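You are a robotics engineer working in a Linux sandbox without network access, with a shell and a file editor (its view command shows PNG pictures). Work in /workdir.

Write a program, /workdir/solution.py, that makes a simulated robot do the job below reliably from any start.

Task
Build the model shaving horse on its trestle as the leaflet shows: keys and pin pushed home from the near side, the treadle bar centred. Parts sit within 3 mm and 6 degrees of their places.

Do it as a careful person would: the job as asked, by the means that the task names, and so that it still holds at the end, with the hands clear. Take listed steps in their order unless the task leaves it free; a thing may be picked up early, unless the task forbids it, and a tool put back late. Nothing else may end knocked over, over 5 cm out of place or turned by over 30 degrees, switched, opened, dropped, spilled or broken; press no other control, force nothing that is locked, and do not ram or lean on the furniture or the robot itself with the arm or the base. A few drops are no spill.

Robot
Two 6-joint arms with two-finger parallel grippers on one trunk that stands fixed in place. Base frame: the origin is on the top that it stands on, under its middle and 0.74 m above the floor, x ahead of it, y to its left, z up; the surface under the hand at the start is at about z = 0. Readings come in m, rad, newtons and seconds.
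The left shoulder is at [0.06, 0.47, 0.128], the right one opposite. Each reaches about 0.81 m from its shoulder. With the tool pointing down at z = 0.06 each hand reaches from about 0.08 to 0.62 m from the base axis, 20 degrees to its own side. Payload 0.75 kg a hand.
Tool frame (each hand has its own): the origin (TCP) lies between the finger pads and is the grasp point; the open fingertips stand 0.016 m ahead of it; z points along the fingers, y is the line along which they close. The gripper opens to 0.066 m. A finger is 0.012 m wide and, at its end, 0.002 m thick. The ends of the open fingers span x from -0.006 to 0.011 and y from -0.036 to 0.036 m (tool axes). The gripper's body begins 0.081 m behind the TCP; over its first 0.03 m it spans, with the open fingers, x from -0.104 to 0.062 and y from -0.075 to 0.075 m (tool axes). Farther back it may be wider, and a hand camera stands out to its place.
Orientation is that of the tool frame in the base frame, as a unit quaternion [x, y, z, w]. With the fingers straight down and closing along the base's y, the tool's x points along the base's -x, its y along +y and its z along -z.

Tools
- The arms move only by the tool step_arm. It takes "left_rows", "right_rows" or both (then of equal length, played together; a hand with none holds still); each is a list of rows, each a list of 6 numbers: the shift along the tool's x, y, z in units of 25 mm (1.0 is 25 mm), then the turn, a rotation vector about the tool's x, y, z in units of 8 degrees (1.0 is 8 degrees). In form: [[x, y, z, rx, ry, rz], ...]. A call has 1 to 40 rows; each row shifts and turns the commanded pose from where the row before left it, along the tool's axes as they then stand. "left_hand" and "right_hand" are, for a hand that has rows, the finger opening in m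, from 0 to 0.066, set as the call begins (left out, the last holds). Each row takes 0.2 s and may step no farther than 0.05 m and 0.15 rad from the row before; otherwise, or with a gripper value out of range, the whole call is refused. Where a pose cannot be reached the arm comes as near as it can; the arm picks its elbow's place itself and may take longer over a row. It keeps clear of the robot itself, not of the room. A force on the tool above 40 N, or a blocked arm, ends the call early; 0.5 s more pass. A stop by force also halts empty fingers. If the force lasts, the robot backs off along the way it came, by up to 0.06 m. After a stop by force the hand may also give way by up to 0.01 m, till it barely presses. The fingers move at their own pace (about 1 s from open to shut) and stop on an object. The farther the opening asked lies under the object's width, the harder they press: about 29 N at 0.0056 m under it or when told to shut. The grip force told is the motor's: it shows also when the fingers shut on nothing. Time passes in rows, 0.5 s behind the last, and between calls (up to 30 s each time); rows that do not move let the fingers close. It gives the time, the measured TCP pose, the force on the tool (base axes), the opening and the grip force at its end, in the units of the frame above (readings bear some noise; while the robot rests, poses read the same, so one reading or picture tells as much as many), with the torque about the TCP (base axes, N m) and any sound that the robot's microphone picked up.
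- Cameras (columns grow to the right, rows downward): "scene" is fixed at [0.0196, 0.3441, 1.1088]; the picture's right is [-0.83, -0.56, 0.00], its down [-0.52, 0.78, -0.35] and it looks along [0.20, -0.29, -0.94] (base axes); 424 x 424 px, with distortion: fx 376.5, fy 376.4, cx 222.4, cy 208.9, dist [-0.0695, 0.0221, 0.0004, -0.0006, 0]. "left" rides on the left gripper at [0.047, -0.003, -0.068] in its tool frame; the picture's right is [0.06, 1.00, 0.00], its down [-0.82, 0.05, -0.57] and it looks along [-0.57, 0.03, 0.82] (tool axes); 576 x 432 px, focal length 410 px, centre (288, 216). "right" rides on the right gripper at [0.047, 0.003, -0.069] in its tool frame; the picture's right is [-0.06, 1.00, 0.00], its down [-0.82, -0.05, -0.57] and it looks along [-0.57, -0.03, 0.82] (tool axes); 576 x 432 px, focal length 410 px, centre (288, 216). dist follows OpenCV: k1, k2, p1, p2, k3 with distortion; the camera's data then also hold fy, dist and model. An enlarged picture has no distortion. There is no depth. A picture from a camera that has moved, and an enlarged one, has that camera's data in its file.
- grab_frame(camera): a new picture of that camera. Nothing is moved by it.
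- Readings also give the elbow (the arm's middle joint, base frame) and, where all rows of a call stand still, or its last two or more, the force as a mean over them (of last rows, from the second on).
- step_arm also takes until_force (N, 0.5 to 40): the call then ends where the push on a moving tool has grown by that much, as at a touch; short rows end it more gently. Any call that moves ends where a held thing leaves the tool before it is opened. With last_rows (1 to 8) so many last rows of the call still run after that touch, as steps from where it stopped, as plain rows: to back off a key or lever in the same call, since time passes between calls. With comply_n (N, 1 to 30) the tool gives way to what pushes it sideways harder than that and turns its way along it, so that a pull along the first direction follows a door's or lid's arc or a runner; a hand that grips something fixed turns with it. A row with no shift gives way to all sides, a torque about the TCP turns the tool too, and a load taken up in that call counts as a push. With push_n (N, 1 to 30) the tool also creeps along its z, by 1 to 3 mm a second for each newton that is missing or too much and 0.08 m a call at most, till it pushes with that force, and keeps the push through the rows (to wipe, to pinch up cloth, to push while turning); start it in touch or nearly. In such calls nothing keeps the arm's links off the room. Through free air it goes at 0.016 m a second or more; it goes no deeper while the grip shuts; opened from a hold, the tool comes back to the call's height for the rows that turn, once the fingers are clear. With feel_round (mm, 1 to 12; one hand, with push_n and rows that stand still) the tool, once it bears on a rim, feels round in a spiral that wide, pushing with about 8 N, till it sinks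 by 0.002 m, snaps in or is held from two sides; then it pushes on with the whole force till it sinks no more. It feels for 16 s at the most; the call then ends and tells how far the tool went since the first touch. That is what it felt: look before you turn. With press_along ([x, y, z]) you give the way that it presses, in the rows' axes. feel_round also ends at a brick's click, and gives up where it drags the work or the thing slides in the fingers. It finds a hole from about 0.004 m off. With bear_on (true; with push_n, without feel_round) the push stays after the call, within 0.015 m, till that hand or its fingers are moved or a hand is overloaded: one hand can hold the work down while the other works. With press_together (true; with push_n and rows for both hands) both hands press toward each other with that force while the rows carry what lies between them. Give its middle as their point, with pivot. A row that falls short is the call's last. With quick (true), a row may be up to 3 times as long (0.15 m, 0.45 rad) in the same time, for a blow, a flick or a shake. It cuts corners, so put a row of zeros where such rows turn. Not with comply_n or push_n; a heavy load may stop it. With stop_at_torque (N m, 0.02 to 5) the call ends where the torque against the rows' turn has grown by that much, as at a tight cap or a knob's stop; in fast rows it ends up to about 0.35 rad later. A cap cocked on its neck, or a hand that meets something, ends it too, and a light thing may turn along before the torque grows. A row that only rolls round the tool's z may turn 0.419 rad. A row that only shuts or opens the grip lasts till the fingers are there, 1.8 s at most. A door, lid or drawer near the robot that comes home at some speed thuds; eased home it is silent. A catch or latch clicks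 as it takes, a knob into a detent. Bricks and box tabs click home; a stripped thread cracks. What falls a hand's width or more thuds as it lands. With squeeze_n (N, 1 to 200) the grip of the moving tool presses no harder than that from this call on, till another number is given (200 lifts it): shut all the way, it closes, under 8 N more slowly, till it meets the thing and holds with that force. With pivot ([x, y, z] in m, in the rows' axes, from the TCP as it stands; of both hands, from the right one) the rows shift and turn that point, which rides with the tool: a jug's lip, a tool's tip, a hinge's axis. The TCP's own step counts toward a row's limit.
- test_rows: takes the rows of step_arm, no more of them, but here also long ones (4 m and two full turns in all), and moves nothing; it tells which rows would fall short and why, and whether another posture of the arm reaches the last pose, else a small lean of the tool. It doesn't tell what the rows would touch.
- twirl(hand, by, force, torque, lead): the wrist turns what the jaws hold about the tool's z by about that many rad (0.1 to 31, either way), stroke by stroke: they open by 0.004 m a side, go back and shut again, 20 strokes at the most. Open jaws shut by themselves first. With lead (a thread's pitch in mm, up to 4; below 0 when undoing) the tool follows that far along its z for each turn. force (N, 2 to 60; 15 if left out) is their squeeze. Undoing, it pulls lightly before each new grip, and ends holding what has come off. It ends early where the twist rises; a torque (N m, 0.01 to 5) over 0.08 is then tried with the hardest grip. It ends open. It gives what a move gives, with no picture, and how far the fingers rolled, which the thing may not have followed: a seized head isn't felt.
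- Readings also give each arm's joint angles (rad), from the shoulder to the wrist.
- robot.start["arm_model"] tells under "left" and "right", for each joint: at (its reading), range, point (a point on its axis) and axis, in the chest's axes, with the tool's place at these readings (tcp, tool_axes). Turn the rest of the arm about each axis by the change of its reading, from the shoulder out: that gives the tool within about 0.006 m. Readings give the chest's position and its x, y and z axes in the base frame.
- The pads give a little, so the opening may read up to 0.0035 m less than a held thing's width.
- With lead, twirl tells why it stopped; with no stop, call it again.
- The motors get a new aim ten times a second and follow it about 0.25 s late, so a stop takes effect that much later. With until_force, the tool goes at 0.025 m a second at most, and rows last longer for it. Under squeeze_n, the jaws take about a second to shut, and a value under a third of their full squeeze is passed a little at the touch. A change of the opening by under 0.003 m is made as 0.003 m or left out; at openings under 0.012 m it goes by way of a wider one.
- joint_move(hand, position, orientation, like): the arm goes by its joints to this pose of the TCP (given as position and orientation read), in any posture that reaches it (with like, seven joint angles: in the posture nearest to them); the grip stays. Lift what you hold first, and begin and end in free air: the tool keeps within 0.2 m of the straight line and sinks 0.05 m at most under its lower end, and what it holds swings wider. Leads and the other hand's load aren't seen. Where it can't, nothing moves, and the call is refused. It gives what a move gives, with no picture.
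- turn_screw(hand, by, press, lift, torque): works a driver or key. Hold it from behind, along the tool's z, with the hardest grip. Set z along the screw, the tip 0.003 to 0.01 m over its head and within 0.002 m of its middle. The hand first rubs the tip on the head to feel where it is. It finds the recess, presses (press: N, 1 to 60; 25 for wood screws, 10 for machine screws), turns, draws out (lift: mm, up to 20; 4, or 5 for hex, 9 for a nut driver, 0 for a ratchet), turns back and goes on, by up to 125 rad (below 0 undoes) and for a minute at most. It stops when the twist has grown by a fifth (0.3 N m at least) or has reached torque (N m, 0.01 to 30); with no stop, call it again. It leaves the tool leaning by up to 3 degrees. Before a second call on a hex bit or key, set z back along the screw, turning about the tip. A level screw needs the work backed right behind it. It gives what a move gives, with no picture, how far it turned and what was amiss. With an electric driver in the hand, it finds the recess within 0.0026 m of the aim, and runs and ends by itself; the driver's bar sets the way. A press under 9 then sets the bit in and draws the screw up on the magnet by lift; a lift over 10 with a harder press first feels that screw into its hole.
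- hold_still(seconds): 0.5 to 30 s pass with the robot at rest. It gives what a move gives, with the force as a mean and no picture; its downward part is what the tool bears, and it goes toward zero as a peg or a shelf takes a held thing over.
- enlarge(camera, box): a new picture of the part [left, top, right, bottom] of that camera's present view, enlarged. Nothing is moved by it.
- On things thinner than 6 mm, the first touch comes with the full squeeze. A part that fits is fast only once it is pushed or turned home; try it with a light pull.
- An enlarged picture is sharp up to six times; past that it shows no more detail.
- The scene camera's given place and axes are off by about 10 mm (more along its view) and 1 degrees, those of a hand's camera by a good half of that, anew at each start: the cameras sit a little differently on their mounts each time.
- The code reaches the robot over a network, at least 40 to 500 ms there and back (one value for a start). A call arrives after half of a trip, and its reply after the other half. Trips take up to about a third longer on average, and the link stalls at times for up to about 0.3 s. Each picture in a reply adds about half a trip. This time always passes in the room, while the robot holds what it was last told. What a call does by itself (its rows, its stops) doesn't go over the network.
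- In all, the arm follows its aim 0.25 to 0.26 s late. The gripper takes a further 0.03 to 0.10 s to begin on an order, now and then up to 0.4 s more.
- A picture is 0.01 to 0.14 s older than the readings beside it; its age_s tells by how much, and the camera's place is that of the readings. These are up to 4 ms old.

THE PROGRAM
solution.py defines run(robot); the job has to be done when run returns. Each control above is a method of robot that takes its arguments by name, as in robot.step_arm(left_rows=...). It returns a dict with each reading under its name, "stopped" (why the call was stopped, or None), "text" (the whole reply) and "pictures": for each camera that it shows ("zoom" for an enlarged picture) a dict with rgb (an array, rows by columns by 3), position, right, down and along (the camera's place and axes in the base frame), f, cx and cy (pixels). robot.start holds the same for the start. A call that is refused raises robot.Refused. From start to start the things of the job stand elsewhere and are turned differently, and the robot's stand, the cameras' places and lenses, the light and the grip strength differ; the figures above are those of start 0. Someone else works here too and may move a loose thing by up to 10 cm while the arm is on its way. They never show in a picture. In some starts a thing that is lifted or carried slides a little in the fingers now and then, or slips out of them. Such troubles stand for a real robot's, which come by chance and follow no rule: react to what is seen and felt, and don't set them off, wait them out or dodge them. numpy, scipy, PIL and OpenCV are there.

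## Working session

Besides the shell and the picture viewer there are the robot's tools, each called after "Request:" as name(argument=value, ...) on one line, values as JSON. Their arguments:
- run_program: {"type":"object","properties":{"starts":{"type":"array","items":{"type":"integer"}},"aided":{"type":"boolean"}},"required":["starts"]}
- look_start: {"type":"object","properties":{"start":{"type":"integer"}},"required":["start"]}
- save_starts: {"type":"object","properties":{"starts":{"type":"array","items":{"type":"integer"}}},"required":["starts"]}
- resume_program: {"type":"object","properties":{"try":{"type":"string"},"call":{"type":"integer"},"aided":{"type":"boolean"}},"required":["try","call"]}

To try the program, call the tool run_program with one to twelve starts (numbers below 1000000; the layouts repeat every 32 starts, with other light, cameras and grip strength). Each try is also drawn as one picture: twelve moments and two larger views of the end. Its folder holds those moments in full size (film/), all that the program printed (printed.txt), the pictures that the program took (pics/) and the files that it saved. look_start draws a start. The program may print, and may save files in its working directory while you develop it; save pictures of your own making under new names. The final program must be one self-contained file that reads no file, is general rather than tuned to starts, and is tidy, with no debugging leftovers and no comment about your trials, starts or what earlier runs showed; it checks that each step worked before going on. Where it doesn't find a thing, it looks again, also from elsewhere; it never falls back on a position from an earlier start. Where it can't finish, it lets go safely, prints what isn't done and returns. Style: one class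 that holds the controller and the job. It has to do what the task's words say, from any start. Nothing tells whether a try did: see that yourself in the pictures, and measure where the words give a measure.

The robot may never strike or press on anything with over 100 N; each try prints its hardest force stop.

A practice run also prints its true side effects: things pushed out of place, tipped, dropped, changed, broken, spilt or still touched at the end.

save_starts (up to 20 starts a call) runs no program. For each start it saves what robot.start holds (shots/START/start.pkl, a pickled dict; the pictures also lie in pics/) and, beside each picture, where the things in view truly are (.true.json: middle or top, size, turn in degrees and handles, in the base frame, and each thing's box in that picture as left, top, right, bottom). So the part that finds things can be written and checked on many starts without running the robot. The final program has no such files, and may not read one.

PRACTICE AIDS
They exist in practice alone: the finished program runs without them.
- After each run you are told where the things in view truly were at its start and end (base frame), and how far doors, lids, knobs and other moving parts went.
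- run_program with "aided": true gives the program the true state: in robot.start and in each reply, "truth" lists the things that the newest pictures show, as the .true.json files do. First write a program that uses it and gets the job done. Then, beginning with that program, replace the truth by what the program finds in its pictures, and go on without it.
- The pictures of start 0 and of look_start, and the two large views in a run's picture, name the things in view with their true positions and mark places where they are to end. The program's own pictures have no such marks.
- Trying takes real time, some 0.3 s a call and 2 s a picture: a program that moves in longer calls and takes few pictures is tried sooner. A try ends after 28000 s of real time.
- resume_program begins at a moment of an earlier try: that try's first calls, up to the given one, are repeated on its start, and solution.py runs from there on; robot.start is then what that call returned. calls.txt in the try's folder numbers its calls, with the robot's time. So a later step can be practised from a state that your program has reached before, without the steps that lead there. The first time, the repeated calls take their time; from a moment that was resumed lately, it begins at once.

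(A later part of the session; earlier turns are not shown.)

```bash
cd /workdir; cat src/d_arm.py src/f_class.py
```

```text
# ---------------------------------------------------------------- the arms

HANDS = ('left', 'right')
JOINT_SLOTS = [0, 1, 3, 4, 5, 6]
JOINT_LIMITS = np.array([[-1.08, -1.0, 0.4, -2.6, 0.25, -2.95], [1.315, 1.16, 2.8, 2.6, 2.16, 2.95]])
RUN_UP = np.array([0.006, 0.008, 0.007, 0.008, 0.008, 0.008])
UPPER_ARM, FOREARM, HAND_LENGTH = np.array([0.05955, 0.0, 0.3]), 0.3, 0.19974
WRIST_TO_TOOL = np.array([[0.0, 0, 1], [0, 1, 0], [-1, 0, 0]])
WIDE_OPEN, FINGER_TIP = 0.066, 0.016
NEAR_RIGHT_CORNER = (-0.04, -0.61)
SURVEY_PLACES = ((0.3, 0.4), (0.53, 0.42), (0.53, 0.14), (0.33, 0.0), (0.14, 0.17))
# Dip, distance, swing, roll and sideways aim of the views of the trestle that each arm is calibrated with.
TRESTLE_VIEWS = ((80, 0.33, 0, 0, 0.08), (50, 0.38, 30, 40, 0.08), (50, 0.38, -30, -40, 0),
                 (90, 0.3, 0, 70, -0.03), (70, 0.3, 0, -70, 0.05), (35, 0.45, 0, 0, 0))
GLANCES = np.array([*turned(X, [0, 16]), *turned(Y, [-21, 21])])
WINDOW, HOVER, PINCH_GAP = 0.055, 0.0025, 0.0325
STANDOFF, HEADROOM, LIFT, RETREAT = 0.014, 0.008 * Z, 0.04 * Z, at(z=-40)

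# Balls (x, y, z and radius) that cover the upper arm, the forearm and the hand without its fingers.
UPPER_BALLS = MM * np.array([[0, 0, 120, 32], [0, 0, 180, 32], [0, 0, 240, 35], [5, 0, 295, 42], [60, 0, 300, 48]])
FORE_BALLS = MM * np.array([[x, 0, 0, 32] for x in (70, 110, 150)] + [[x, 0, 0, 45] for x in (200, 250, 300)])
HAND_BALLS = MM * np.array([[0, y, -85, 24] for y in range(-60, 61, 20)] + [
    [-8, 0, -115, 36], [50, 0, -82, 15], [32, 0, -85, 8], [-88, -8, -120, 31], [-88, 8, -120, 31],
    [-52, 0, -126, 18], [-5, 0, -155, 40]])


def read_tool(reply, hand):
    return pose(reply[f'{hand}_position'], Rotation.from_quat(reply[f'{hand}_orientation']).as_matrix())


def link_frames(chain, joints):
    """Poses of the turret, upper arm, forearm, rolled forearm, wrist and tool."""
    angles = np.moveaxis(joints + chain.offsets, -1, 0)
    links = [pose(rotation=spin(Z, chain.side * angles[0])), pose(rotation=spin(Y, angles[1])),
             pose(UPPER_ARM, spin(Y, angles[2] - np.pi / 2)), pose(rotation=spin(X, chain.side * angles[3])),
             pose(X * FOREARM, spin(Y, angles[4])),
             pose(X * HAND_LENGTH, spin(X, chain.side * angles[5]) @ WRIST_TO_TOOL) @ chain.flange]
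    return list(itertools.accumulate(links, np.matmul, initial=chain.base))[1:]


def tool_at(chain, joints):
    return link_frames(chain, joints)[-1]


def tool_rates(chain, joints):
    """The tool's twist for a unit turn of each joint, as columns."""
    return twist_between(tool_at(chain, joints), tool_at(chain, joints + 1e-5 * np.eye(6))).T / 1e-5


def joints_for(chain, tool):
    """The joint angles, elbow up and wrist bent down, for tool poses; NaN where they are too far."""
    tool = inverse(chain.base) @ tool @ inverse(chain.flange)
    wrist = tool[..., :3, 3] - tool[..., :3, 2] * HAND_LENGTH
    span, upper = np.linalg.norm(wrist, axis=-1), np.linalg.norm(UPPER_ARM)
    span = np.where((span > 0.05) & (span < upper + FOREARM), span, np.nan)
    crank = np.arctan2(UPPER_ARM[0], UPPER_ARM[2])
    heading = np.arctan2(wrist[..., 1], wrist[..., 0])
    lean = (np.arctan2(np.hypot(wrist[..., 0], wrist[..., 1]), wrist[..., 2]) - crank
            - np.arccos((span ** 2 + upper ** 2 - FOREARM ** 2) / (2 * span * upper)))
    bend = np.arccos((span ** 2 - upper ** 2 - FOREARM ** 2) / (2 * upper * FOREARM)) + crank
    rest = spin(Y, np.pi / 2 - lean - bend) @ spin(Z, -heading) @ tool[..., :3, :3] @ WRIST_TO_TOOL.T
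    roll, twist = np.arctan2(rest[..., 1, 0], -rest[..., 2, 0]), np.arctan2(rest[..., 0, 1], rest[..., 0, 2])
    nod = np.arccos(np.clip(rest[..., 0, 0], -1, 1))
    angles = [chain.side * heading, lean, bend, chain.side * roll, nod, chain.side * twist]
    return np.stack(angles, -1) - chain.offsets


def joint_room(joints):
    """How far postures are from the nearest joint limit; below zero where they cannot be taken."""
    return np.nan_to_num(np.minimum(joints - JOINT_LIMITS[0], JOINT_LIMITS[1] - joints).min(-1), nan=-1.0)


def wrist_radius(joints):
    """How far the wrist stands out from the turret's axis."""
    lean, bend = joints[..., 1], joints[..., 2]
    return UPPER_ARM[0] * np.cos(lean) + UPPER_ARM[2] * np.sin(lean) + FOREARM * np.sin(lean + bend)


def hand_axes(heading, pitch=0.0, roll=0.0):
    """Tool axes with the camera looking toward a heading and the fingers leaning that way by pitch."""
    return spin(Z, heading) @ spin(X, roll) @ spin(Y, -pitch) @ np.diag([-1.0, 1, -1])


def finger_balls(gap):
    """Balls that cover both fingers at an opening."""
    rows = ((15, 4, 1, 0), (9, 5, 1.8, 0.3), (2, 5.8, 2.8, 0.7), (-7, 7, 4.2, 1), (-18, 8.5, 6, 1.5),
            (-32, 10, 8.5, 2), (-50, 16, 12, 1), (-66, 10, 13, 1))
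    return MM * np.array([[across * half, side * (gap / MM / 2 + radius + toe), z, radius]
                          for z, half, radius, toe in rows for across in (-1, 0, 1) for side in (-1, 1)])


def arm_balls(chain, joints, tool_balls):
    """Centres and radii of the balls on an arm: the upper arm's first, the tool's last."""
    frames = link_frames(chain, joints)
    sets = [(frames[1], UPPER_BALLS), (frames[2], FORE_BALLS), (frames[5], tool_balls)]
    return (np.concatenate([place(frame, balls[:, :3]) for frame, balls in sets], -2),
            np.concatenate([balls[:, 3] for _, balls in sets]))


def box(low, high, frame=np.eye(4), skin=0.0):
    """An obstacle between two corners of a frame, grown on all sides by a skin."""
    low, high = np.asarray(low, float), np.asarray(high, float)
    return Record(back=inverse(frame @ pose((low + high) / 2)), half=(high - low) / 2, skin=skin)


def box_distances(boxes, points, horizon=0.1):
    """Each point's distance from the nearest box, up to a horizon; below zero inside."""
    flat = points.reshape(-1, 3)
    nearest = np.full(len(flat), horizon)
    for obstacle in boxes if len(flat) else ():
        beyond = np.abs(place(obstacle.back, flat)) - obstacle.half
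        farthest = np.maximum(np.maximum(beyond[:, 0], beyond[:, 1]), beyond[:, 2])
        close = np.flatnonzero(farthest - obstacle.skin < nearest)
        outside = np.linalg.norm(np.maximum(beyond[close], 0), axis=1)
        nearest[close] = np.minimum(nearest[close], np.where(outside > 0, outside, farthest[close]) - obstacle.skin)
    return nearest.reshape(points.shape[:-1])


def ball_distances(points, centres, radii):
    """Each point's distance from the nearest ball."""
    return (cdist(points.reshape(-1, 3), centres) - radii).min(1).reshape(points.shape[:-1])


def free_room(chain, postures, tool_balls, boxes, beside=None, padding=0.0):
    """For each posture, the least distance from an arm to boxes, to itself and to balls beside it.

    All but the fingers count as thicker by the padding.
    """
    centres, radii = arm_balls(chain, postures, tool_balls)
    distances = box_distances(boxes, centres)
    if beside:
        distances = np.minimum(distances, ball_distances(centres, *beside) - 0.015)
    distances[..., :len(UPPER_BALLS) + len(FORE_BALLS) + len(HAND_BALLS)] -= padding
    own = np.linalg.norm(centres[..., -len(tool_balls):, None, :] - centres[..., None, :3, :], axis=-1).min(-1) - 0.05
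    return np.minimum((distances - radii).min(-1), (own - tool_balls[:, 3]).min(-1))


def line_of(start, end, step):
    """Evenly spaced postures after start, up to end."""
    count = int(np.abs(end - start).max() / step) + 1
    return start + (end - start) * (np.arange(1, count + 1) / count)[:, None]


def find_path(start, goal, is_free, random, rounds=400):
    """Corner postures of a free way between two postures, found by growing a tree from each; or None."""
    def free_part(a, b):
        line = line_of(a, b, 0.04)
        return line[:np.argmin(np.r_[is_free(line), False])]

    def joined(a, b):
        return is_free(line_of(a, b, 0.04)).all()

    if joined(start, goal):
        return [goal]
    trees = [[[start]], [[goal]]]
    weights = np.array([1, 1, 1, 0.4, 0.5, 0.3])
    for attempt in range(rounds):
        spread = 0.25 + attempt / rounds
        aim = start + (goal - start) * random.uniform(-0.1, 1.1, 6) + random.normal([0, -0.25, -0.1, 0, 0, 0], spread)
        aim = np.clip(aim, *JOINT_LIMITS)
        branches = {}
        for k in (attempt % 2, 1 - attempt % 2):
            branch = min(trees[k], key=lambda way: np.abs((way[-1] - aim) * weights).sum())
            grown = free_part(branch[-1], aim)
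            if len(grown) < 2:
                break
            branches[k] = branch + [grown[-1]]
            trees[k] += [branch + [grown[len(grown) // 2]], branches[k]]
            aim = grown[-1]
        if len(branches) == 2 and np.allclose(branches[0][-1], branches[1][-1]):
            corners, path = branches[0] + branches[1][-2::-1], [start]
            while len(corners) > 1:
                far = next((k for k in range(len(corners) - 1, 1, -1) if joined(corners[0], corners[k])), 1)
                corners = corners[far:]
                path.append(corners[0])
            return path[1:]
    return None


def grip_set(tools, widths, costs):
    """Ways to hold a part: the tool's poses in its frame, the fingers' gaps on it, and how poor each hold is."""
    return Record(tools=np.array(tools), widths=np.array(widths), costs=np.array(costs))


def some_grips(grips, which):
    return grip_set(grips.tools[which], grips.widths[which], grips.costs[which])


@functools.cache
def grips_on(name, askew=False):
    """The grips that lie flat on a part's faces, or else some that are askew and will only do to carry it."""
    kind = next(each for each in KIT if each.name == name)
    boxes, random, grips = [box(*ends) for ends in kind.model.bounds], np.random.default_rng(2), []
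    for (point, axis, width, cost), side in itertools.product(kind.grips, (1, -1)):
        angles, backs = np.reshape(np.meshgrid(np.arange(0, 360, 7.5) * DEG, np.array([0, 7, 10.5, 13]) * MM), (2, -1))
        angles, backs = (np.tile(values, 60 if askew else 1) for values in (angles, backs))
        skews, slides = askew * random.normal(0, [[[15 * DEG]], [[0.2 * kind.model.radius]]], (2, len(angles), 3)) * (1 - axis)
        along = spin(axis, angles) @ np.roll(axis, 1)
        across = np.broadcast_to(side * axis, along.shape)
        axes = Rotation.from_rotvec(skews).as_matrix() @ np.stack([np.cross(across, along), across, along], -1)
        tools = pose(np.multiply(point, MM) + slides - axes[..., 2] * backs[:, None], axes)
        slant = np.linalg.norm(skews, axis=1)
        widths = np.round((width + 10 * np.sin(slant)) / np.cos(slant)) * MM
        toes = place(tools, [[0, 0, FINGER_TIP - 3 * MM]]) + axes[:, None, :, 1] * (0.49 * width * MM / np.cos(slant))[:, None, None] * [[-1], [1]]
        keep = (box_distances(boxes, toes) < 0).all(1) & (widths < WIDE_OPEN - 4 * MM) & (slant < 35 * DEG)
        for each in np.unique(widths[keep]):
            balls, chosen = np.r_[HAND_BALLS + [0, 0, 0, 8 * MM], finger_balls(each + 2 * MM)], keep & (widths == each)
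            keep[chosen] = np.all(box_distances(boxes, place(tools[chosen], balls[:, :3])) > balls[:, 3], 1)
        costs = cost + 0.7 * (backs / 0.013) ** 3 + 4 * slant + 20 * np.linalg.norm(slides, axis=1)
        grips.append((tools[keep], widths[keep], costs[keep]))
    return grip_set(*map(np.concatenate, zip(*grips)))


def opening_for(width):
    return min(width + 12 * MM, WIDE_OPEN)


# ---------------------------------------------------------------- the controller and the job

class HorseBuilder:
    """Drives both arms, keeps track of where everything is, and builds the model."""

    def __init__(self, robot):
        self.robot = robot
        self.random = np.random.default_rng(0)
        self.arms = [self.new_arm(name, side) for name, side in zip(HANDS, (-1, 1))]
        self.things = [Record(kind=each, frame=None, state='loose', failures=0, pinches=0) for each in KIT]
        self.trestle = self.things[0]
        self.trestle.state = 'built'
        self.parts = [self.trestle] + [None] * len(LEAFLET_STEPS)
        self.walls = np.array([0.62, 0.555])
        self.unexplored = [box((0.2, -2, 0), (2, 2, 0.2)), box((-1, -0.33, 0), (2, 0.33, 0.2)),
                           box((0.49, -2, 0), (2, 0.2, 0.27))]
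        self.take_readings(robot.start, True)

    @property
    def built(self):
        return [part for part in self.parts if part and part.state == 'built']

    # ------------------------------------------------------------ moving

    def new_arm(self, name, side):
        drawn = Record(side=side, base=pose((0.06, -side * 0.47, 0.128)), offsets=np.zeros(6), flange=np.eye(4))
        arm = Record(name=name, side=side, drawn=drawn, chain=changed(drawn, flange=at(x=3.3)), fix=np.eye(4),
                     load=None, way=np.ones(6), slack=np.zeros((2, 6)))
        arm.mount = inverse(read_tool(self.robot.start, name) @ arm.chain.flange) @ make_view(
            self.robot.start['pictures'][name]).frame
        return arm

    def take_readings(self, reply, reset):
        for arm in self.arms:
            tool, joints = read_tool(reply, arm.name), np.array(reply[f'{arm.name}_joint angles'])[JOINT_SLOTS]
            rates, miss = tool_rates(arm.drawn, joints)[:3], tool[:3, 3] - tool_at(arm.drawn, joints)[:3, 3]
            arm.joints = joints + rates.T @ np.linalg.solve(rates @ rates.T + 0.04 * np.eye(3), miss)
            arm.gap = reply[f'{arm.name}_finger_gap']
            if reset:
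                arm.command, arm.aim = tool, arm.joints

    @staticmethod
    def tool(arm):
        """Where an arm's tool truly is, as far as is known."""
        return arm.fix @ tool_at(arm.chain, arm.joints)

    @staticmethod
    def posture(arm, tool):
        return joints_for(arm.chain, inverse(arm.fix) @ tool)

    def other(self, arm):
        return self.arms[arm is self.arms[0]]

    @staticmethod
    def lag(arm, joints):
        """By how much friction and weight leave each joint off its command, the way that it last moved."""
        reach = np.linalg.norm(place(inverse(arm.drawn.base) @ tool_at(arm.drawn, joints), -0.08 * Z)[:2])
        return np.where(arm.way < 0, *arm.slack + [[0.003, 0.012 + 0.06 * reach, 0.015, 0.003, 0.003, 0.003],
                                                   [-0.003, 0.002, -0.004, -0.003, -0.003, -0.003]])

    @staticmethod
    def learn_lag(arm, start):
        """Take what an arm in free air lacks of its aim, coming from a posture, as a lesson about its joints' friction."""
        miss = np.clip(arm.joints - arm.aim, -0.02, 0.02)
        telling = ((arm.joints - start) * arm.way > 0.0015) | (miss * arm.way < 0)
        miss *= np.clip(np.abs(miss) / 0.006, 0.5, 0.9) * telling
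        arm.slack = np.clip(arm.slack + miss * [arm.way < 0, arm.way > 0], -0.03, 0.03)
        arm.aim = arm.aim + miss

    def follow(self, arm, postures, opening=None, rest=2, **options):
        """Lead an arm through postures, one to a row, allowing for its joints' friction; gives why it stopped."""
        rows = []
        for joints in postures:
            change = joints - arm.aim
            arm.way = np.where(np.abs(change) > 1e-4, np.sign(change), arm.way)
            arm.aim = joints
            twist = twist_between(arm.command, tool_at(arm.drawn, joints - self.lag(arm, joints)))
            count = int(max(np.linalg.norm(twist[:3]) / 0.049, np.linalg.norm(twist[3:]) / 0.147)) + 1
            for _ in range(count):
                back = arm.command[:3, :3].T
                rows.append(np.r_[back @ twist[:3] / 0.025, back @ twist[3:] / (8 * DEG)] / count)
                arm.command = nudged(arm.command, twist / count)
        rows += [np.zeros(6)] * rest
        if opening is not None:
            options[f'{arm.name}_hand'] = float(np.clip(opening, 0, WIDE_OPEN))
        for batch in np.array_split(rows, (len(rows) + 39) // 40):
            reply = self.robot.step_arm(**{f'{arm.name}_rows': batch.tolist()}, **options)
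            self.take_readings(reply, bool(reply['stopped']))
            if reply['stopped']:
                return reply['stopped']
            if 'out of reach' in reply['text']:
                self.renew_command(arm)
                return 'out of reach'
        return None

    def glide(self, arm, tool, pace=0.008):
        """Move a tool straight to a pose, by what it lacks of it; tells whether nothing stopped it."""
        start = self.tool(arm)
        twist = twist_between(start, tool)
        count = int(max(np.linalg.norm(twist[:3]) / pace, np.linalg.norm(twist[3:]) / 0.04)) + 1
        changes = self.posture(arm, np.array([nudged(start, twist * (k + 1) / count) for k in range(count)])) - arm.joints
        if not np.abs(changes).max() < 1.5:
            return False
        changes[:, (np.abs(changes).max(0) < 0.0015) & (changes[-1] * arm.way < 0)] = 0
        return not self.follow(arm, arm.joints + np.clip(arm.aim - arm.joints, -0.004, 0.004) + changes)

    def approach(self, arm, tool, way, free=True):
        """Back off a little and come to a pose along a way, so that the joints' friction acts the same each time."""
        goal = self.posture(arm, tool)
        run = goal - self.posture(arm, shifted(tool, -5 * MM * way))
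        if not np.abs(np.r_[run, goal - arm.joints]).max() < 0.5:
            return False
        run = np.sign(np.where(np.abs(run) > 0.001, run, arm.way)) * np.maximum(np.abs(run), RUN_UP)
        for postures in (line_of(arm.joints, goal - run, 0.02), goal - run * np.linspace(0.75, 0, 4)[:, None]):
            start = arm.joints
            if self.follow(arm, postures):
                return False
            if free:
                self.learn_lag(arm, start)
        return True

    def settle(self, arm, tool, way, within=1.2 * MM):
        """Come to a pose in free air along a way, and again if the joints' friction leaves too much over."""
        for _ in range(4):
            if not self.approach(arm, tool, way):
                return False
            if gap_between(self.tool(arm), tool)[0] < within:
                break
        return True

    def relax(self, arm):
        """Stop pressing on whatever holds an arm up."""
        arm.aim = arm.joints
        self.follow(arm, [arm.joints])

    def set_fingers(self, arm, opening):
        self.follow(arm, [], opening, 7)

    def squeeze(self, arm):
        """Shut the fingers, gently till they touch and then firmly; tells whether nothing stopped them."""
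        stopped = self.follow(arm, [], 0.0, 9, squeeze_n=7)
        return not (self.follow(arm, [], None if stopped else 0.0, 3, squeeze_n=200) or stopped)

    def renew_command(self, arm):
        """Command an arm to where it is, so that its command is known again."""
        arm.aim, arm.command = arm.joints, tool_at(arm.drawn, arm.joints - self.lag(arm, arm.joints))
        try:
            self.take_readings(self.robot.joint_move(
                hand=arm.name, position=arm.command[:3, 3].tolist(),
                orientation=Rotation.from_matrix(arm.command[:3, :3]).as_quat().tolist()), False)
        except self.robot.Refused:
            pass

    def standing(self, without=()):
        """The things whose places are known and that are not in a hand."""
        return [thing for thing in self.things
                if thing.frame is not None and thing.state != 'held' and not any(thing is t for t in without)]

    def obstacles(self, without=()):
        """Boxes for the room, the robot's fixed parts and the things that stand about."""
        front, left = self.walls
        boxes = [box((-2, -2, -1), (2, 2, -1.5 * MM)), box((front, -2, 0), (2, 2, 2)), box((-2, left, 0), (2, 2, 2)),
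                 box((-0.02, -0.02, 0), (0.02, 0.02, 1)), box((-0.05, -0.05, 0), (0.05, 0.05, 0.07)),
                 box((0.35, -2, 0), (2, -0.62, 0.3)), box((-1, -2, 0), (2, -0.6, 0.06)), *self.unexplored]
        for base in (arm.drawn.base for arm in self.arms):
            boxes += [box(-0.108 * Z, -0.108 * Z, base, 0.119), box(-0.1 * Z, -0.013 * Z, base, 0.065),
                      box((-0.2, -0.06, -0.128), (0, 0.06, -0.045), base)]
        return boxes + [box(*ends, thing.frame) for thing in self.standing(without) for ends in thing.kind.model.bounds]

    @staticmethod
    def tool_balls(arm):
        """Balls that cover a hand and what it holds, in the tool's frame."""
        balls = [HAND_BALLS, finger_balls(arm.gap)]
        if arm.load:
            balls.append(np.c_[place(arm.grip, arm.load.kind.balls[:, :3]), arm.load.kind.balls[:, 3]])
        return np.concatenate(balls)

    def balls(self, arm, joints=None):
        return arm_balls(arm.chain, arm.joints if joints is None else joints, self.tool_balls(arm))

    def travel(self, arm, goal, opening=None):
        """Take an arm to a posture through free air; tells whether it got there."""
        boxes, balls, beside = self.obstacles(), self.tool_balls(arm), self.balls(self.other(arm))
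        if opening is not None:
            balls = np.r_[balls, finger_balls(opening)]
        ends = np.array([arm.joints, goal])
        if joint_room(goal) < -0.01:
            return False
        rooms = free_room(arm.chain, ends, balls, boxes, beside)

        def is_free(postures):
            nearness = np.abs(postures[:, None] - ends).max(-1)
            wanted = np.minimum(0.025, (rooms - 0.003 + 0.06 * nearness).min(1))
            return (free_room(arm.chain, postures, balls, boxes, beside) > wanted) & (wrist_radius(postures) > 0.1)

        path = find_path(arm.joints, goal, is_free, self.random)
        if path is None:
            return False
        arm.aim, arm.fix = arm.joints, np.eye(4)
        if self.follow(arm, np.concatenate([line_of(a, b, 0.08) for a, b in zip([arm.joints] + path, path)]), opening):
            return False
        self.learn_lag(arm, ([ends[0]] + path)[-2])
        return True

    def park(self, arm):
        return self.travel(arm, joints_for(arm.chain, pose((0.33, -arm.side * 0.38, 0.33), hand_axes(arm.side * 20 * DEG, 25 * DEG))))

    # ------------------------------------------------------------ looking

    def look(self, arm, point=None, radius=None):
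        """A view from an arm's camera, enlarged to a ball round a point if one is given."""
        camera = self.tool(arm) @ arm.mount
        if point is None:
            picture = self.robot.grab_frame(camera=arm.name)['pictures'][arm.name]
        else:
            whole = Record(frame=camera, **lens_of(self.robot.start['pictures'][arm.name]))
            pixel, depth = project(whole, point)
            half = np.clip(radius / depth * whole.focal / whole.size[1], 1 / 12, 0.5) * whole.size
            pixel = np.clip(pixel, half, whole.size - half)
            picture = self.robot.enlarge(camera=arm.name, box=[int(v) for v in (*(pixel - half), *(pixel + half))])
            picture = picture['pictures']['zoom']
        return self.placed(changed(make_view(picture), arm=arm, arms=[changed(each) for each in self.arms]))

    def placed(self, view):
        """A view with its camera and both hands where the arms' models put them when it was taken."""
        then = [changed(each, chain=arm.chain) for each, arm in zip(view.arms, self.arms)]
        own, other = then if view.arm is self.arms[0] else then[::-1]
        return changed(view, frame=self.tool(own) @ view.arm.mount, joints=own.joints,
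                       blockers=[(fingers(each.gap), self.tool(each)) for each in then],
                       balls=arm_balls(other.chain, other.joints, HAND_BALLS))

    def viewpoints(self, arm, point, grid, beside, glances=np.eye(4)):
        """Which of the rows of heading, dip, distance and roll let an arm's camera face a point, but for some glances.

        Gives their numbers, the camera's poses and the postures.
        """
        axes = spin(Z, grid[:, 0]) @ spin(Y, grid[:, 1]) @ spin(X, grid[:, 3])
        cameras = pose(point - axes[:, :, 0] * grid[:, 2:3], axes @ np.c_[Y, Z, X] @ spin(X, -5 * DEG))[:, None] @ glances
        postures = joints_for(arm.chain, cameras @ inverse(arm.mount))
        keep = (joint_room(postures) > 0.03) & (wrist_radius(postures) > 0.11)
        keep[keep] = free_room(arm.chain, postures[keep], self.tool_balls(arm), self.obstacles(), beside) > 0.025
        return np.nonzero(keep)[0], cameras[keep], postures[keep]

    def watch(self, arm, point, dip, distance, swings=(0.0,), roll=0.0, subject=None):
        """Point an arm's camera at a point, as nearly in one of the wished ways as there is room for.

        Swings are headings, counted from the arm's own toward the point. Only the subject may stand in the way.
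        """
        offsets = np.array(list(itertools.product(np.arange(-60, 61, 20) * DEG, np.arange(-30, 31, 10) * DEG,
                                                  distance * np.array([0, -0.15, 0.15, 0.35]), np.arange(-150, 181, 30) * DEG)))
        grid = np.concatenate([offsets + [self.heading(arm, point) + swing, dip, distance, roll] for swing in swings])
        numbers, cameras, postures = self.viewpoints(arm, point, grid, self.balls(self.other(arm)))
        costs = np.abs(offsets[numbers % len(offsets)]) @ [0.4, 1, 1 / distance, 0.12]
        for model, frame in self.solids([subject]) if subject else ():
            costs += thickness(model, frame, point, cameras[:, :3, 3]) > 0
        return any(self.travel(arm, postures[k]) for k in np.argsort(costs)[:3])

    @staticmethod
    def heading(arm, point):
        return np.arctan2(*(point - arm.drawn.base[:3, 3])[1::-1])
```

```bash
cd /workdir; cat src/h_plan.py src/i_measure.py
```

```text
    # ------------------------------------------------------------ choosing grips

    @staticmethod
    def ease(arm, tools):
        """The postures for stacks of tool poses, and for each stack a cost that is endless if it is out of reach."""
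        postures = joints_for(arm.chain, tools)
        room = np.minimum(joint_room(postures), 5 * (np.nan_to_num(wrist_radius(postures)) - 0.11)).min(0)
        smooth = np.abs(postures - postures[0]).max((0, -1)) < 0.9
        costs = 0.045 / (np.abs(room) + 0.005) + 1.2 * (1 + tools[0, ..., 2, 2])
        return postures, np.where((room > 0.012) & smooth, costs, np.inf)

    def grip_costs(self, arm, thing, grips, frames, lead):
        """For each pose of a part and each grip, the cost of taking or leaving it there and carrying it by a lead."""
        tools, boxes = frames[:, None] @ grips.tools, self.obstacles([thing])
        table, chosen = np.full(tools.shape[:2], np.inf), tools[..., 2, 2] < 0.3
        chosen[chosen] = np.all(box_distances(boxes, place(tools[chosen], HAND_BALLS[[0, 6, 8, 10], :3])) > 0.018, -1)
        tools, widths = tools[chosen], np.broadcast_to(grips.widths, chosen.shape)[chosen]
        postures, costs = self.ease(arm, np.stack([tools, tools @ RETREAT, shifted(tools, lead), shifted(tools, lead / 2)]))
        for width, stage in itertools.product(np.unique(widths), range(len(postures))):
            balls = np.r_[HAND_BALLS, finger_balls(opening_for(width) if stage < 2 else width)]
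            which = np.isfinite(costs) & (widths == width)
            room = free_room(arm.chain, postures[stage][which], balls, boxes, padding=6 * MM)
            costs[which] += np.where(room > 0.5 * MM, 1 * MM / (np.abs(room) + 0.5 * MM), np.inf)
        table[chosen] = costs
        return table

    def way_out(self, step, side):
        return -side * self.parts[step.on].frame[:3, :3] @ step.way

    def homes(self, step):
        """The poses in which a step's part is in its place."""
        return self.parts[step.on].frame @ step.seat @ step.kind.same

    def stroke(self, arm, thing, step, side, start, end):
        """A move of a part from one depth, or from outside, to another; with each grip's cost and home pose."""
        grips, out = grips_on(thing.kind.name), self.way_out(step, side)
        frames = shifted(self.homes(step), out * end)
        lead = out * (step.gates[0] + STANDOFF - end) + HEADROOM if start is None else out * (start - end)
        costs = self.grip_costs(arm, thing, grips, frames, lead) + grips.costs
        if start is None and step.level:
            mouths = pose(place(frames, thing.kind.tip[None]) + out * (step.watched - step.gates[0]))
            mouths = (inverse(frames[:, None] @ grips.tools @ arm.mount) @ mouths)[..., :3, 3]
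            costs += 4 * (np.abs(mouths[..., 1]) > 0.46 * mouths[..., 2])
        elif start is not None and np.isfinite(costs).any():
            costs += self.grip_costs(arm, thing, grips, shifted(frames, lead), np.zeros(3)) / 2
        return Record(arm=arm, step=step, side=side, end=end, costs=costs.min(0), homes=costs.argmin(0))

    def first_strokes(self, thing, step):
        """The strokes that bring a part from outside either home, or to a pause from which it can be got home."""
        strokes = []
        for side in (1, -1) if step.kind is BAR else (1,):
            strokes += [self.stroke(arm, thing, step, side, None, 0.0) for arm in self.arms]
            if len(step.ends) > 1:
                rest = min(self.stroke(arm, thing, step, side, step.ends[1], 0.0).costs.min() for arm in self.arms)
                pauses = [self.stroke(arm, thing, step, side, None, step.ends[-1]) for arm in self.arms if np.isfinite(rest)]
                strokes += [changed(each, costs=each.costs + rest + 1) for each in pauses]
        return strokes

    def plan_onward(self, thing, step):
        """The plan to take a part that is partway in as far as one grip can."""
        strokes, side = [], thing.stroke.side
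        for end in step.ends[(step.ends < thing.depth - 4 * MM) | (step.ends == 0)]:
            strokes += [self.stroke(arm, thing, step, side, thing.depth, end) for arm in self.arms]
            if min(each.costs.min() for each in strokes) < 5:
                break
        stroke = min(strokes, key=lambda each: each.costs.min() + 100 * each.end)
        best = self.cheapest(stroke.costs, thing)
        thing.frame = thing.frame @ inverse(step.kind.same[thing.stroke.home]) @ step.kind.same[stroke.homes[best]]
        thing.stroke = changed(stroke, home=stroke.homes[best])
        return Record(cost=stroke.costs[best], arm=stroke.arm, grip=some_grips(grips_on(thing.kind.name), [best]),
                      stroke=thing.stroke)

    def cheapest(self, costs, thing):
        """The number of a low cost, chosen the more at random the more often the part has given trouble."""
        return np.argmin(costs + thing.failures * self.random.uniform(0, 0.5, len(costs)))

    def free_spots(self, thing, height=0.0):
        """Some poses in which a part could be let go at a height over the table, with room all round."""
        balls, count = thing.kind.balls, 12000
        x, y, yaw = self.random.uniform((0.06, -0.5, -np.pi), (0.58, 0.5, np.pi), (count, 3)).T
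        rests = np.array(thing.kind.rests)[self.random.integers(len(thing.kind.rests), size=count)]
        frames = pose(np.c_[x, y, np.full(count, height)], spin(Z, yaw)) @ rests @ self.random.choice(thing.kind.same, count)
        room = box_distances(self.obstacles([thing])[1:], place(frames, balls[:, :3])) - balls[:, 3]
        return frames[room.min(1) > 12 * MM]

    def best_spot(self, thing, spots, legs):
        """The spot that is cheapest for all the legs, each an arm and its grips: the cost, the pose and the first grip."""
        legs = [(arm, some_grips(grips, np.argsort(grips.costs)[:min(60, np.isfinite(grips.costs).sum())])) for arm, grips in legs]
        rough = np.zeros(len(spots))
        for arm, grips in legs:
            tools = spots[:, None] @ grips.tools
            costs = np.full(tools.shape[:2], np.inf)
            level = (tools[..., 2, 2] < -0.3) & (place(tools, finger_balls(0.02)[:6, :3])[..., 2].min(-1) > -3 * MM)
            costs[level] = self.ease(arm, tools[level][None])[1]
            rough = rough + (costs + grips.costs).min(1, initial=np.inf)
            spots, rough = spots[np.isfinite(rough)], rough[np.isfinite(rough)]
        if not len(spots):
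            return np.inf, None, None
        spots = spots[np.argsort(rough + self.random.uniform(0, 0.8, len(rough)))[:150]]
        tables = [self.grip_costs(arm, thing, grips, spots, LIFT) + grips.costs for arm, grips in legs]
        totals = sum(table.min(1) for table in tables)
        best = totals.argmin()
        return totals[best], spots[best], some_grips(legs[0][1], [tables[0][best].argmin()])

    def finishing_legs(self, thing, strokes):
        """Each arm with its grips, costed by the cheapest of its strokes."""
        grips = grips_on(thing.kind.name)
        return [(arm, changed(grips, costs=np.min([each.costs for each in strokes if each.arm is arm], 0))) for arm in self.arms]

    def plan(self, thing, strokes):
        """The arm and grip to take a loose part with, and its stroke if it need not be laid down and taken anew."""
        grips = grips_on(thing.kind.name)
        taking = {arm.name: self.grip_costs(arm, thing, grips, thing.frame[None], LIFT)[0] for arm in self.arms}
        stroke = min(strokes, key=lambda each: (taking[each.arm.name] + each.costs).min())
        costs = taking[stroke.arm.name] + stroke.costs
        best = self.cheapest(costs, thing)
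        plans = [Record(cost=costs[best], arm=stroke.arm, grip=some_grips(grips, [best]), stroke=changed(stroke, home=stroke.homes[best]))]
        if plans[0].cost > 8:
            spots = self.free_spots(thing)
            for arm, leg in itertools.product(self.arms, self.finishing_legs(thing, strokes)):
                cost, _, grip = self.best_spot(thing, spots, [(arm, changed(grips, costs=taking[arm.name] + grips.costs)), leg])
                plans.append(Record(cost=cost + 2, arm=arm, grip=grip, stroke=None))
        for askew, arm in itertools.product((False, True), self.arms):
            if min(each.cost for each in plans) > 12:
                grips = grips_on(thing.kind.name, askew)
                costs = self.grip_costs(arm, thing, grips, thing.frame[None], LIFT)[0] + grips.costs
                best = self.cheapest(costs, thing)
                plans.append(Record(cost=costs[best] + 9, arm=arm, grip=some_grips(grips, [best]), stroke=None))
        return min(plans, key=lambda each: each.cost)

    # ------------------------------------------------------------ measuring hands, parts and the model against each other

    def arm_freedom(self, arm, scale=1.0):
        return freedom(self.tool(arm)[:3, 3], 3 * MM * scale, 1 * DEG * scale)

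    def grip_freedom(self, arm, scale=1.0):
        tool = self.tool(arm)
        return freedom(tool[:3, 3], np.multiply([2, 0.6, 2], MM * scale), np.multiply([1, 2.5, 1], DEG * scale), tool[:3, :3])

    def anew(self, view):
        """A view of the resting arms, placed by what is now known of them."""
        return self.placed(changed(view, arms=self.arms))

    def locate(self, thing, view, frame):
        """Fit a resting part near a pose to a view; the result also tells how to fix the arm, and if the part is there."""
        model, view = thing.kind.model, self.anew(view)
        level = min(np.abs(frame[2, :3] - rest[2, :3]).max() for rest in thing.kind.rests) < 0.06 or len(thing.kind.same) > 2
        rest = resting_freedom(model, frame, 3 * MM, 3 * DEG, 0.5 * MM, (0.5 if level else 3) * DEG)
        error = self.arm_freedom(view.arm)
        reach = int(np.clip(4 * MM * view.focal / project(view, rest.centre)[1], 10, 22))
        result = best_fit([view], [body(model, frame, error, rest)], self.solids([thing]), reach, 8, 0.75)
        fix = inverse(moved(np.eye(4), error, result.amounts[:6]))
        found = fix @ result.frames[0]
        colour = agreement([(view, self.signs([view], [thing])[0])], model, result.frames[0])
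        return changed(result, frames=[found], fix=fix, colour=colour, there=colour > (-0.2 if result.share > 0.7 else 0.25) and result.share > 0.4)

    def fit_grip(self, arm, view, gain=-1.0):
        """Measure how a part lies in a hand, from that hand's own view, if more of it is then matched by some gain."""
        view, others, best = self.anew(view), self.solids([arm.load]), None
        for scale, reach, tries in ((1, 12, 3), (4, 22, 12)):
            held = body(arm.load.kind.model, self.tool(arm) @ arm.grip, self.grip_freedom(arm, scale))
            result = best_fit([view], [held], others, reach, tries, arm.grip_share)
            best = result if best is None or result.merit > 1.05 * best.merit else best
            if best.share >= arm.grip_share:
                break
        arm.grip_share = min(0.9 * best.share, 0.7)
        if best.share > fit([view], [changed(held, freedoms=[self.grip_freedom(arm, 0.05)])], others, 2).share + gain:
            arm.grip = inverse(self.tool(arm)) @ best.frames[0]

    def fit_load(self, arm, view):
        """Fix an arm by where the other hand's camera sees what it holds."""
        error = freedom(self.tool(arm)[:3, 3], 2 * MM, 0.7 * DEG)
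        held = body(arm.load.kind.model, self.tool(arm) @ arm.grip, error, self.grip_freedom(arm, 0.3))
        result = best_fit([self.anew(view)], [held], self.solids([arm.load]), 12, 10, 0.72)
        if result.share > 0.5 and result.hits.sum() > 12:
            arm.fix = result.frames[0] @ inverse(held.frame) @ arm.fix

    def assembly(self):
        """Bodies for the trestle and the parts that are built, each at its seat and with its play."""
        frame = self.trestle.frame
        bodies = {0: body(TRESTLE.model, frame, resting_freedom(TRESTLE.model, frame, 1 * MM, 0.3 * DEG))}
        for number, step in enumerate(LEAFLET_STEPS, 1):
            if any(part is self.parts[number] for part in self.built):
                parent = bodies[step.on]
                frame = parent.frame @ step.seat
                play = freedom(place(frame, step.kind.model.middle), step.play[:3], step.play[3:], parent.frame[:3, :3])
                bodies[number] = body(step.kind.model, frame, *parent.freedoms, play)
        return list(bodies.values())

    def hole_freedom(self, thing):
        """How a part that was let go in its hole may be off its way."""
        step = thing.stroke.step
        play = np.maximum(2 * step.play, np.r_[step.way ** 2 * 2 * MM, 0, 0, 0])
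        return freedom(place(self.on_way(thing.stroke, 0), step.kind.model.middle), play[:3], play[3:],
                       self.parts[step.on].frame[:3, :3])

    def fit_camera(self, view, part=None):
        """Fix an arm by how its camera sees what is built, and maybe a part in its hole; tells whether that was recognised."""
        view, error = self.anew(view), self.arm_freedom(view.arm, 1.3)
        bodies = [body(thing.kind.model, thing.frame, error) for thing in self.built]
        if part:
            bodies.append(body(part.kind.model, part.frame, error, self.hole_freedom(part)))
        result = best_fit([view], bodies, self.solids([*self.built, part]), 16, 10, 0.65)
        if result.share > 0.42:
            fix = inverse(moved(np.eye(4), error, result.amounts[:6]))
            view.arm.fix = fix @ view.arm.fix
            if part:
                part.frame = fix @ result.frames[-1]
        return result.share > 0.42

    def fit_all(self, thing, views):
        """Fit the hands, what is built and a part that is held or in its hole to views; tells whether all was recognised."""
        arm, bodies = views[0].arm, self.assembly()
        if arm.load:
            self.fit_load(arm, views[1])
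        views = [changed(self.anew(view), freedoms=[self.arm_freedom(view.arm, 0.7)]) for view in views]
        if arm.load:
            slip = self.grip_freedom(arm, 0.6 if thing.depth > thing.stroke.step.gates[0] - 10 * MM else 0.3)
            bodies.append(body(thing.kind.model, self.tool(arm) @ arm.grip, *views[0].freedoms, slip))
        result = best_fit(views, bodies, self.solids(self.built + [thing] * bool(arm.load)), 6, 3, 0.6)
        if min(result.share, result.shares[-1] if arm.load else 1) < 0.4:
            return False
        for view, fitted in zip(views, result.views):
            view.arm.fix = fitted.frame @ inverse(view.frame) @ view.arm.fix
        for each, frame in zip([*self.built, thing], result.frames):
            each.frame = frame
        if arm.load:
            arm.grip = inverse(self.tool(arm)) @ thing.frame
        return bool(arm.load) or self.find_depth(thing, [self.anew(view) for view in views])

    def find_depth(self, thing, views):
        """Slide a part along its hole, to where views show it; tells whether they do."""
        step, others, loose = thing.stroke.step, self.solids([thing]), self.hole_freedom(thing)
        views = [changed(view, freedoms=[lens_freedom(view, 0.2 * MM, 0.05 * DEG)]) for view in views]

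        def held_at(depth):
            return [body(step.kind.model, self.on_way(thing.stroke, depth, 0.0), loose)]

        def credit(result):
            doubt = min(abs(self.depth_of(thing.stroke, result.frames[0]) - thing.depth) / (4 * MM), 3)
            return result.hits.sum() * (1 - 0.45 / max(result.share, 0.1)) - 0.25 * result.amounts @ result.amounts - doubt

        first = best_fit(views, held_at(thing.depth), others, 14, 8, 0.75)
        start = first.amounts * np.r_[np.ones(len(first.amounts) - 6), step.way == 0, 1, 1, 1]
        best = max([first] + [fit(views, held_at(depth), others, 7, start)
                              for depth in np.arange(-6 * MM, step.borne + 10 * MM, 2.5 * MM)], key=credit)
        if best.share > 0.45:
            thing.frame, thing.depth = best.frames[0], self.depth_of(thing.stroke, best.frames[0])
        return best.share > 0.45

    def measure(self, thing, views):
        """Measure a part against what is built; tells whether all was recognised."""
        for view in views:
            if view.arm.load:
                self.fit_grip(view.arm, view, 0.1)
            if gap_between(view.arm.fix, np.eye(4))[0] == 0:
                self.fit_camera(view)
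        return self.fit_all(thing, views) or (all([self.fit_camera(view) for view in views]) and self.fit_all(thing, views))

    def both_views(self, arm, focus):
        """The view from the hand at work, and a close one from the hand that looks on."""
        return [self.look(arm), self.look(self.other(arm), focus, WINDOW)]

    def examine(self, thing):
        """Measure a part in its hole from where it is seen well; tells whether it is there."""
        middle, out = place(thing.frame, thing.kind.model.middle), self.way_out(thing.stroke.step, 1)
        middle = middle + out * max(0.0, 20 * MM * (thing.kind is PIN))
        first = self.arms[(int(middle[1] < 0) + thing.failures) % 2]
        for arm, swings in ((first, (1.0, -1.0)), (self.other(first), (1.0, -1.0)), (first, (0.0,))):
            if arm is not first:
                self.find_trestle()
            self.park(self.other(arm))
            side = yaw_of(self.trestle.frame) + np.pi / 2 - self.heading(arm, middle)
            if (self.watch(arm, middle, (20 if thing.kind is BAR else 50) * DEG, 0.24, np.add(swings, side), subject=thing)
                    and self.measure(thing, [self.look(arm, middle, thing.kind.model.radius + 35 * MM)])):
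                return True
        return False

    def insight(self, view, thing, frame, focus):
        """How much a view tells of a part at a pose with regard to what is built, as information on a twist at the focus."""
        scene = [(thing.kind.model, frame), *[(each.kind.model, each.frame) for each in self.built]]
        others, sums = self.solids([thing, *self.built]), np.zeros((2, 6, 6)) + np.eye(6) / (5 * MM) ** 2
        for k, (model, frame) in enumerate(scene):
            edges = visible_edges(view, model, frame, [*scene[:k], *scene[k + 1:], *others], 12)
            points, _, pull = edge_shifts(view, frame, edges)
            rows = np.c_[pull, np.cross(points - focus, pull) / 0.05] * edges.weight[:, None] / 1.5
            sums[min(k, 1)] += rows.T @ rows
        return inverse(inverse(sums).sum(0) + np.eye(6) * (0.1 * MM) ** 2)

    def look_on(self, worker, thing, focus, poses):
        """Bring the free arm's camera to where it best shows a held part meet its place, clear of the part's poses."""
        arm, tools = self.other(worker), poses @ inverse(worker.grip)
        postures = np.r_[joints_for(worker.chain, np.r_[tools, tools[-1:] @ RETREAT]), worker.joints[None]]
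        centres, radii = self.balls(worker, postures[np.isfinite(postures).all(1)])
        grid = np.array(list(itertools.product(np.arange(0, 360, 15) * DEG, np.array([3, 12, 24, 38, 55]) * DEG,
                                               (0.17, 0.23, 0.31, 0.42), np.arange(-150, 181, 30) * DEG)))
        numbers, cameras, stands = self.viewpoints(arm, focus, grid, (centres.reshape(-1, 3), np.tile(radii, len(centres))), GLANCES)
        costs = (2 * grid[numbers, 2] + 0.02 / joint_room(stands) - 2 * np.sum(cameras[:, :3, 2] * unit(focus - cameras[:, :3, 3]), 1)
                 + thing.failures * self.random.uniform(0, 0.3, len(numbers)))
        order = np.argsort(costs)
        order = order[np.sort(np.unique(numbers[order] // 48, return_index=True)[1])]
        lens = lens_of(self.robot.start['pictures'][worker.name])
        for frame, tool, posture in zip(poses[1:], tools[1:], postures[1:]):
            own = Record(frame=tool @ worker.mount, blockers=[(fingers(worker.gap), tool)], balls=None, **lens)
            known = self.insight(own, thing, frame, focus) + np.eye(6) / (3 * MM) ** 2
            for k in order:
                view = changed(own, frame=cameras[k], focal=grid[numbers[k], 2] * lens['centre'][1] / WINDOW,
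                               blockers=own.blockers + [(fingers(arm.gap), cameras[k] @ inverse(arm.mount))],
                               balls=arm_balls(worker.chain, posture, HAND_BALLS))
                view.centre = 2 * view.centre - project(view, focus)[0]
                costs[k] += np.log(np.trace(inverse(known + self.insight(view, thing, frame, focus)))) / 2
        return any(self.travel(arm, stands[k]) for k in order[np.argsort(costs[order])][:4])
```

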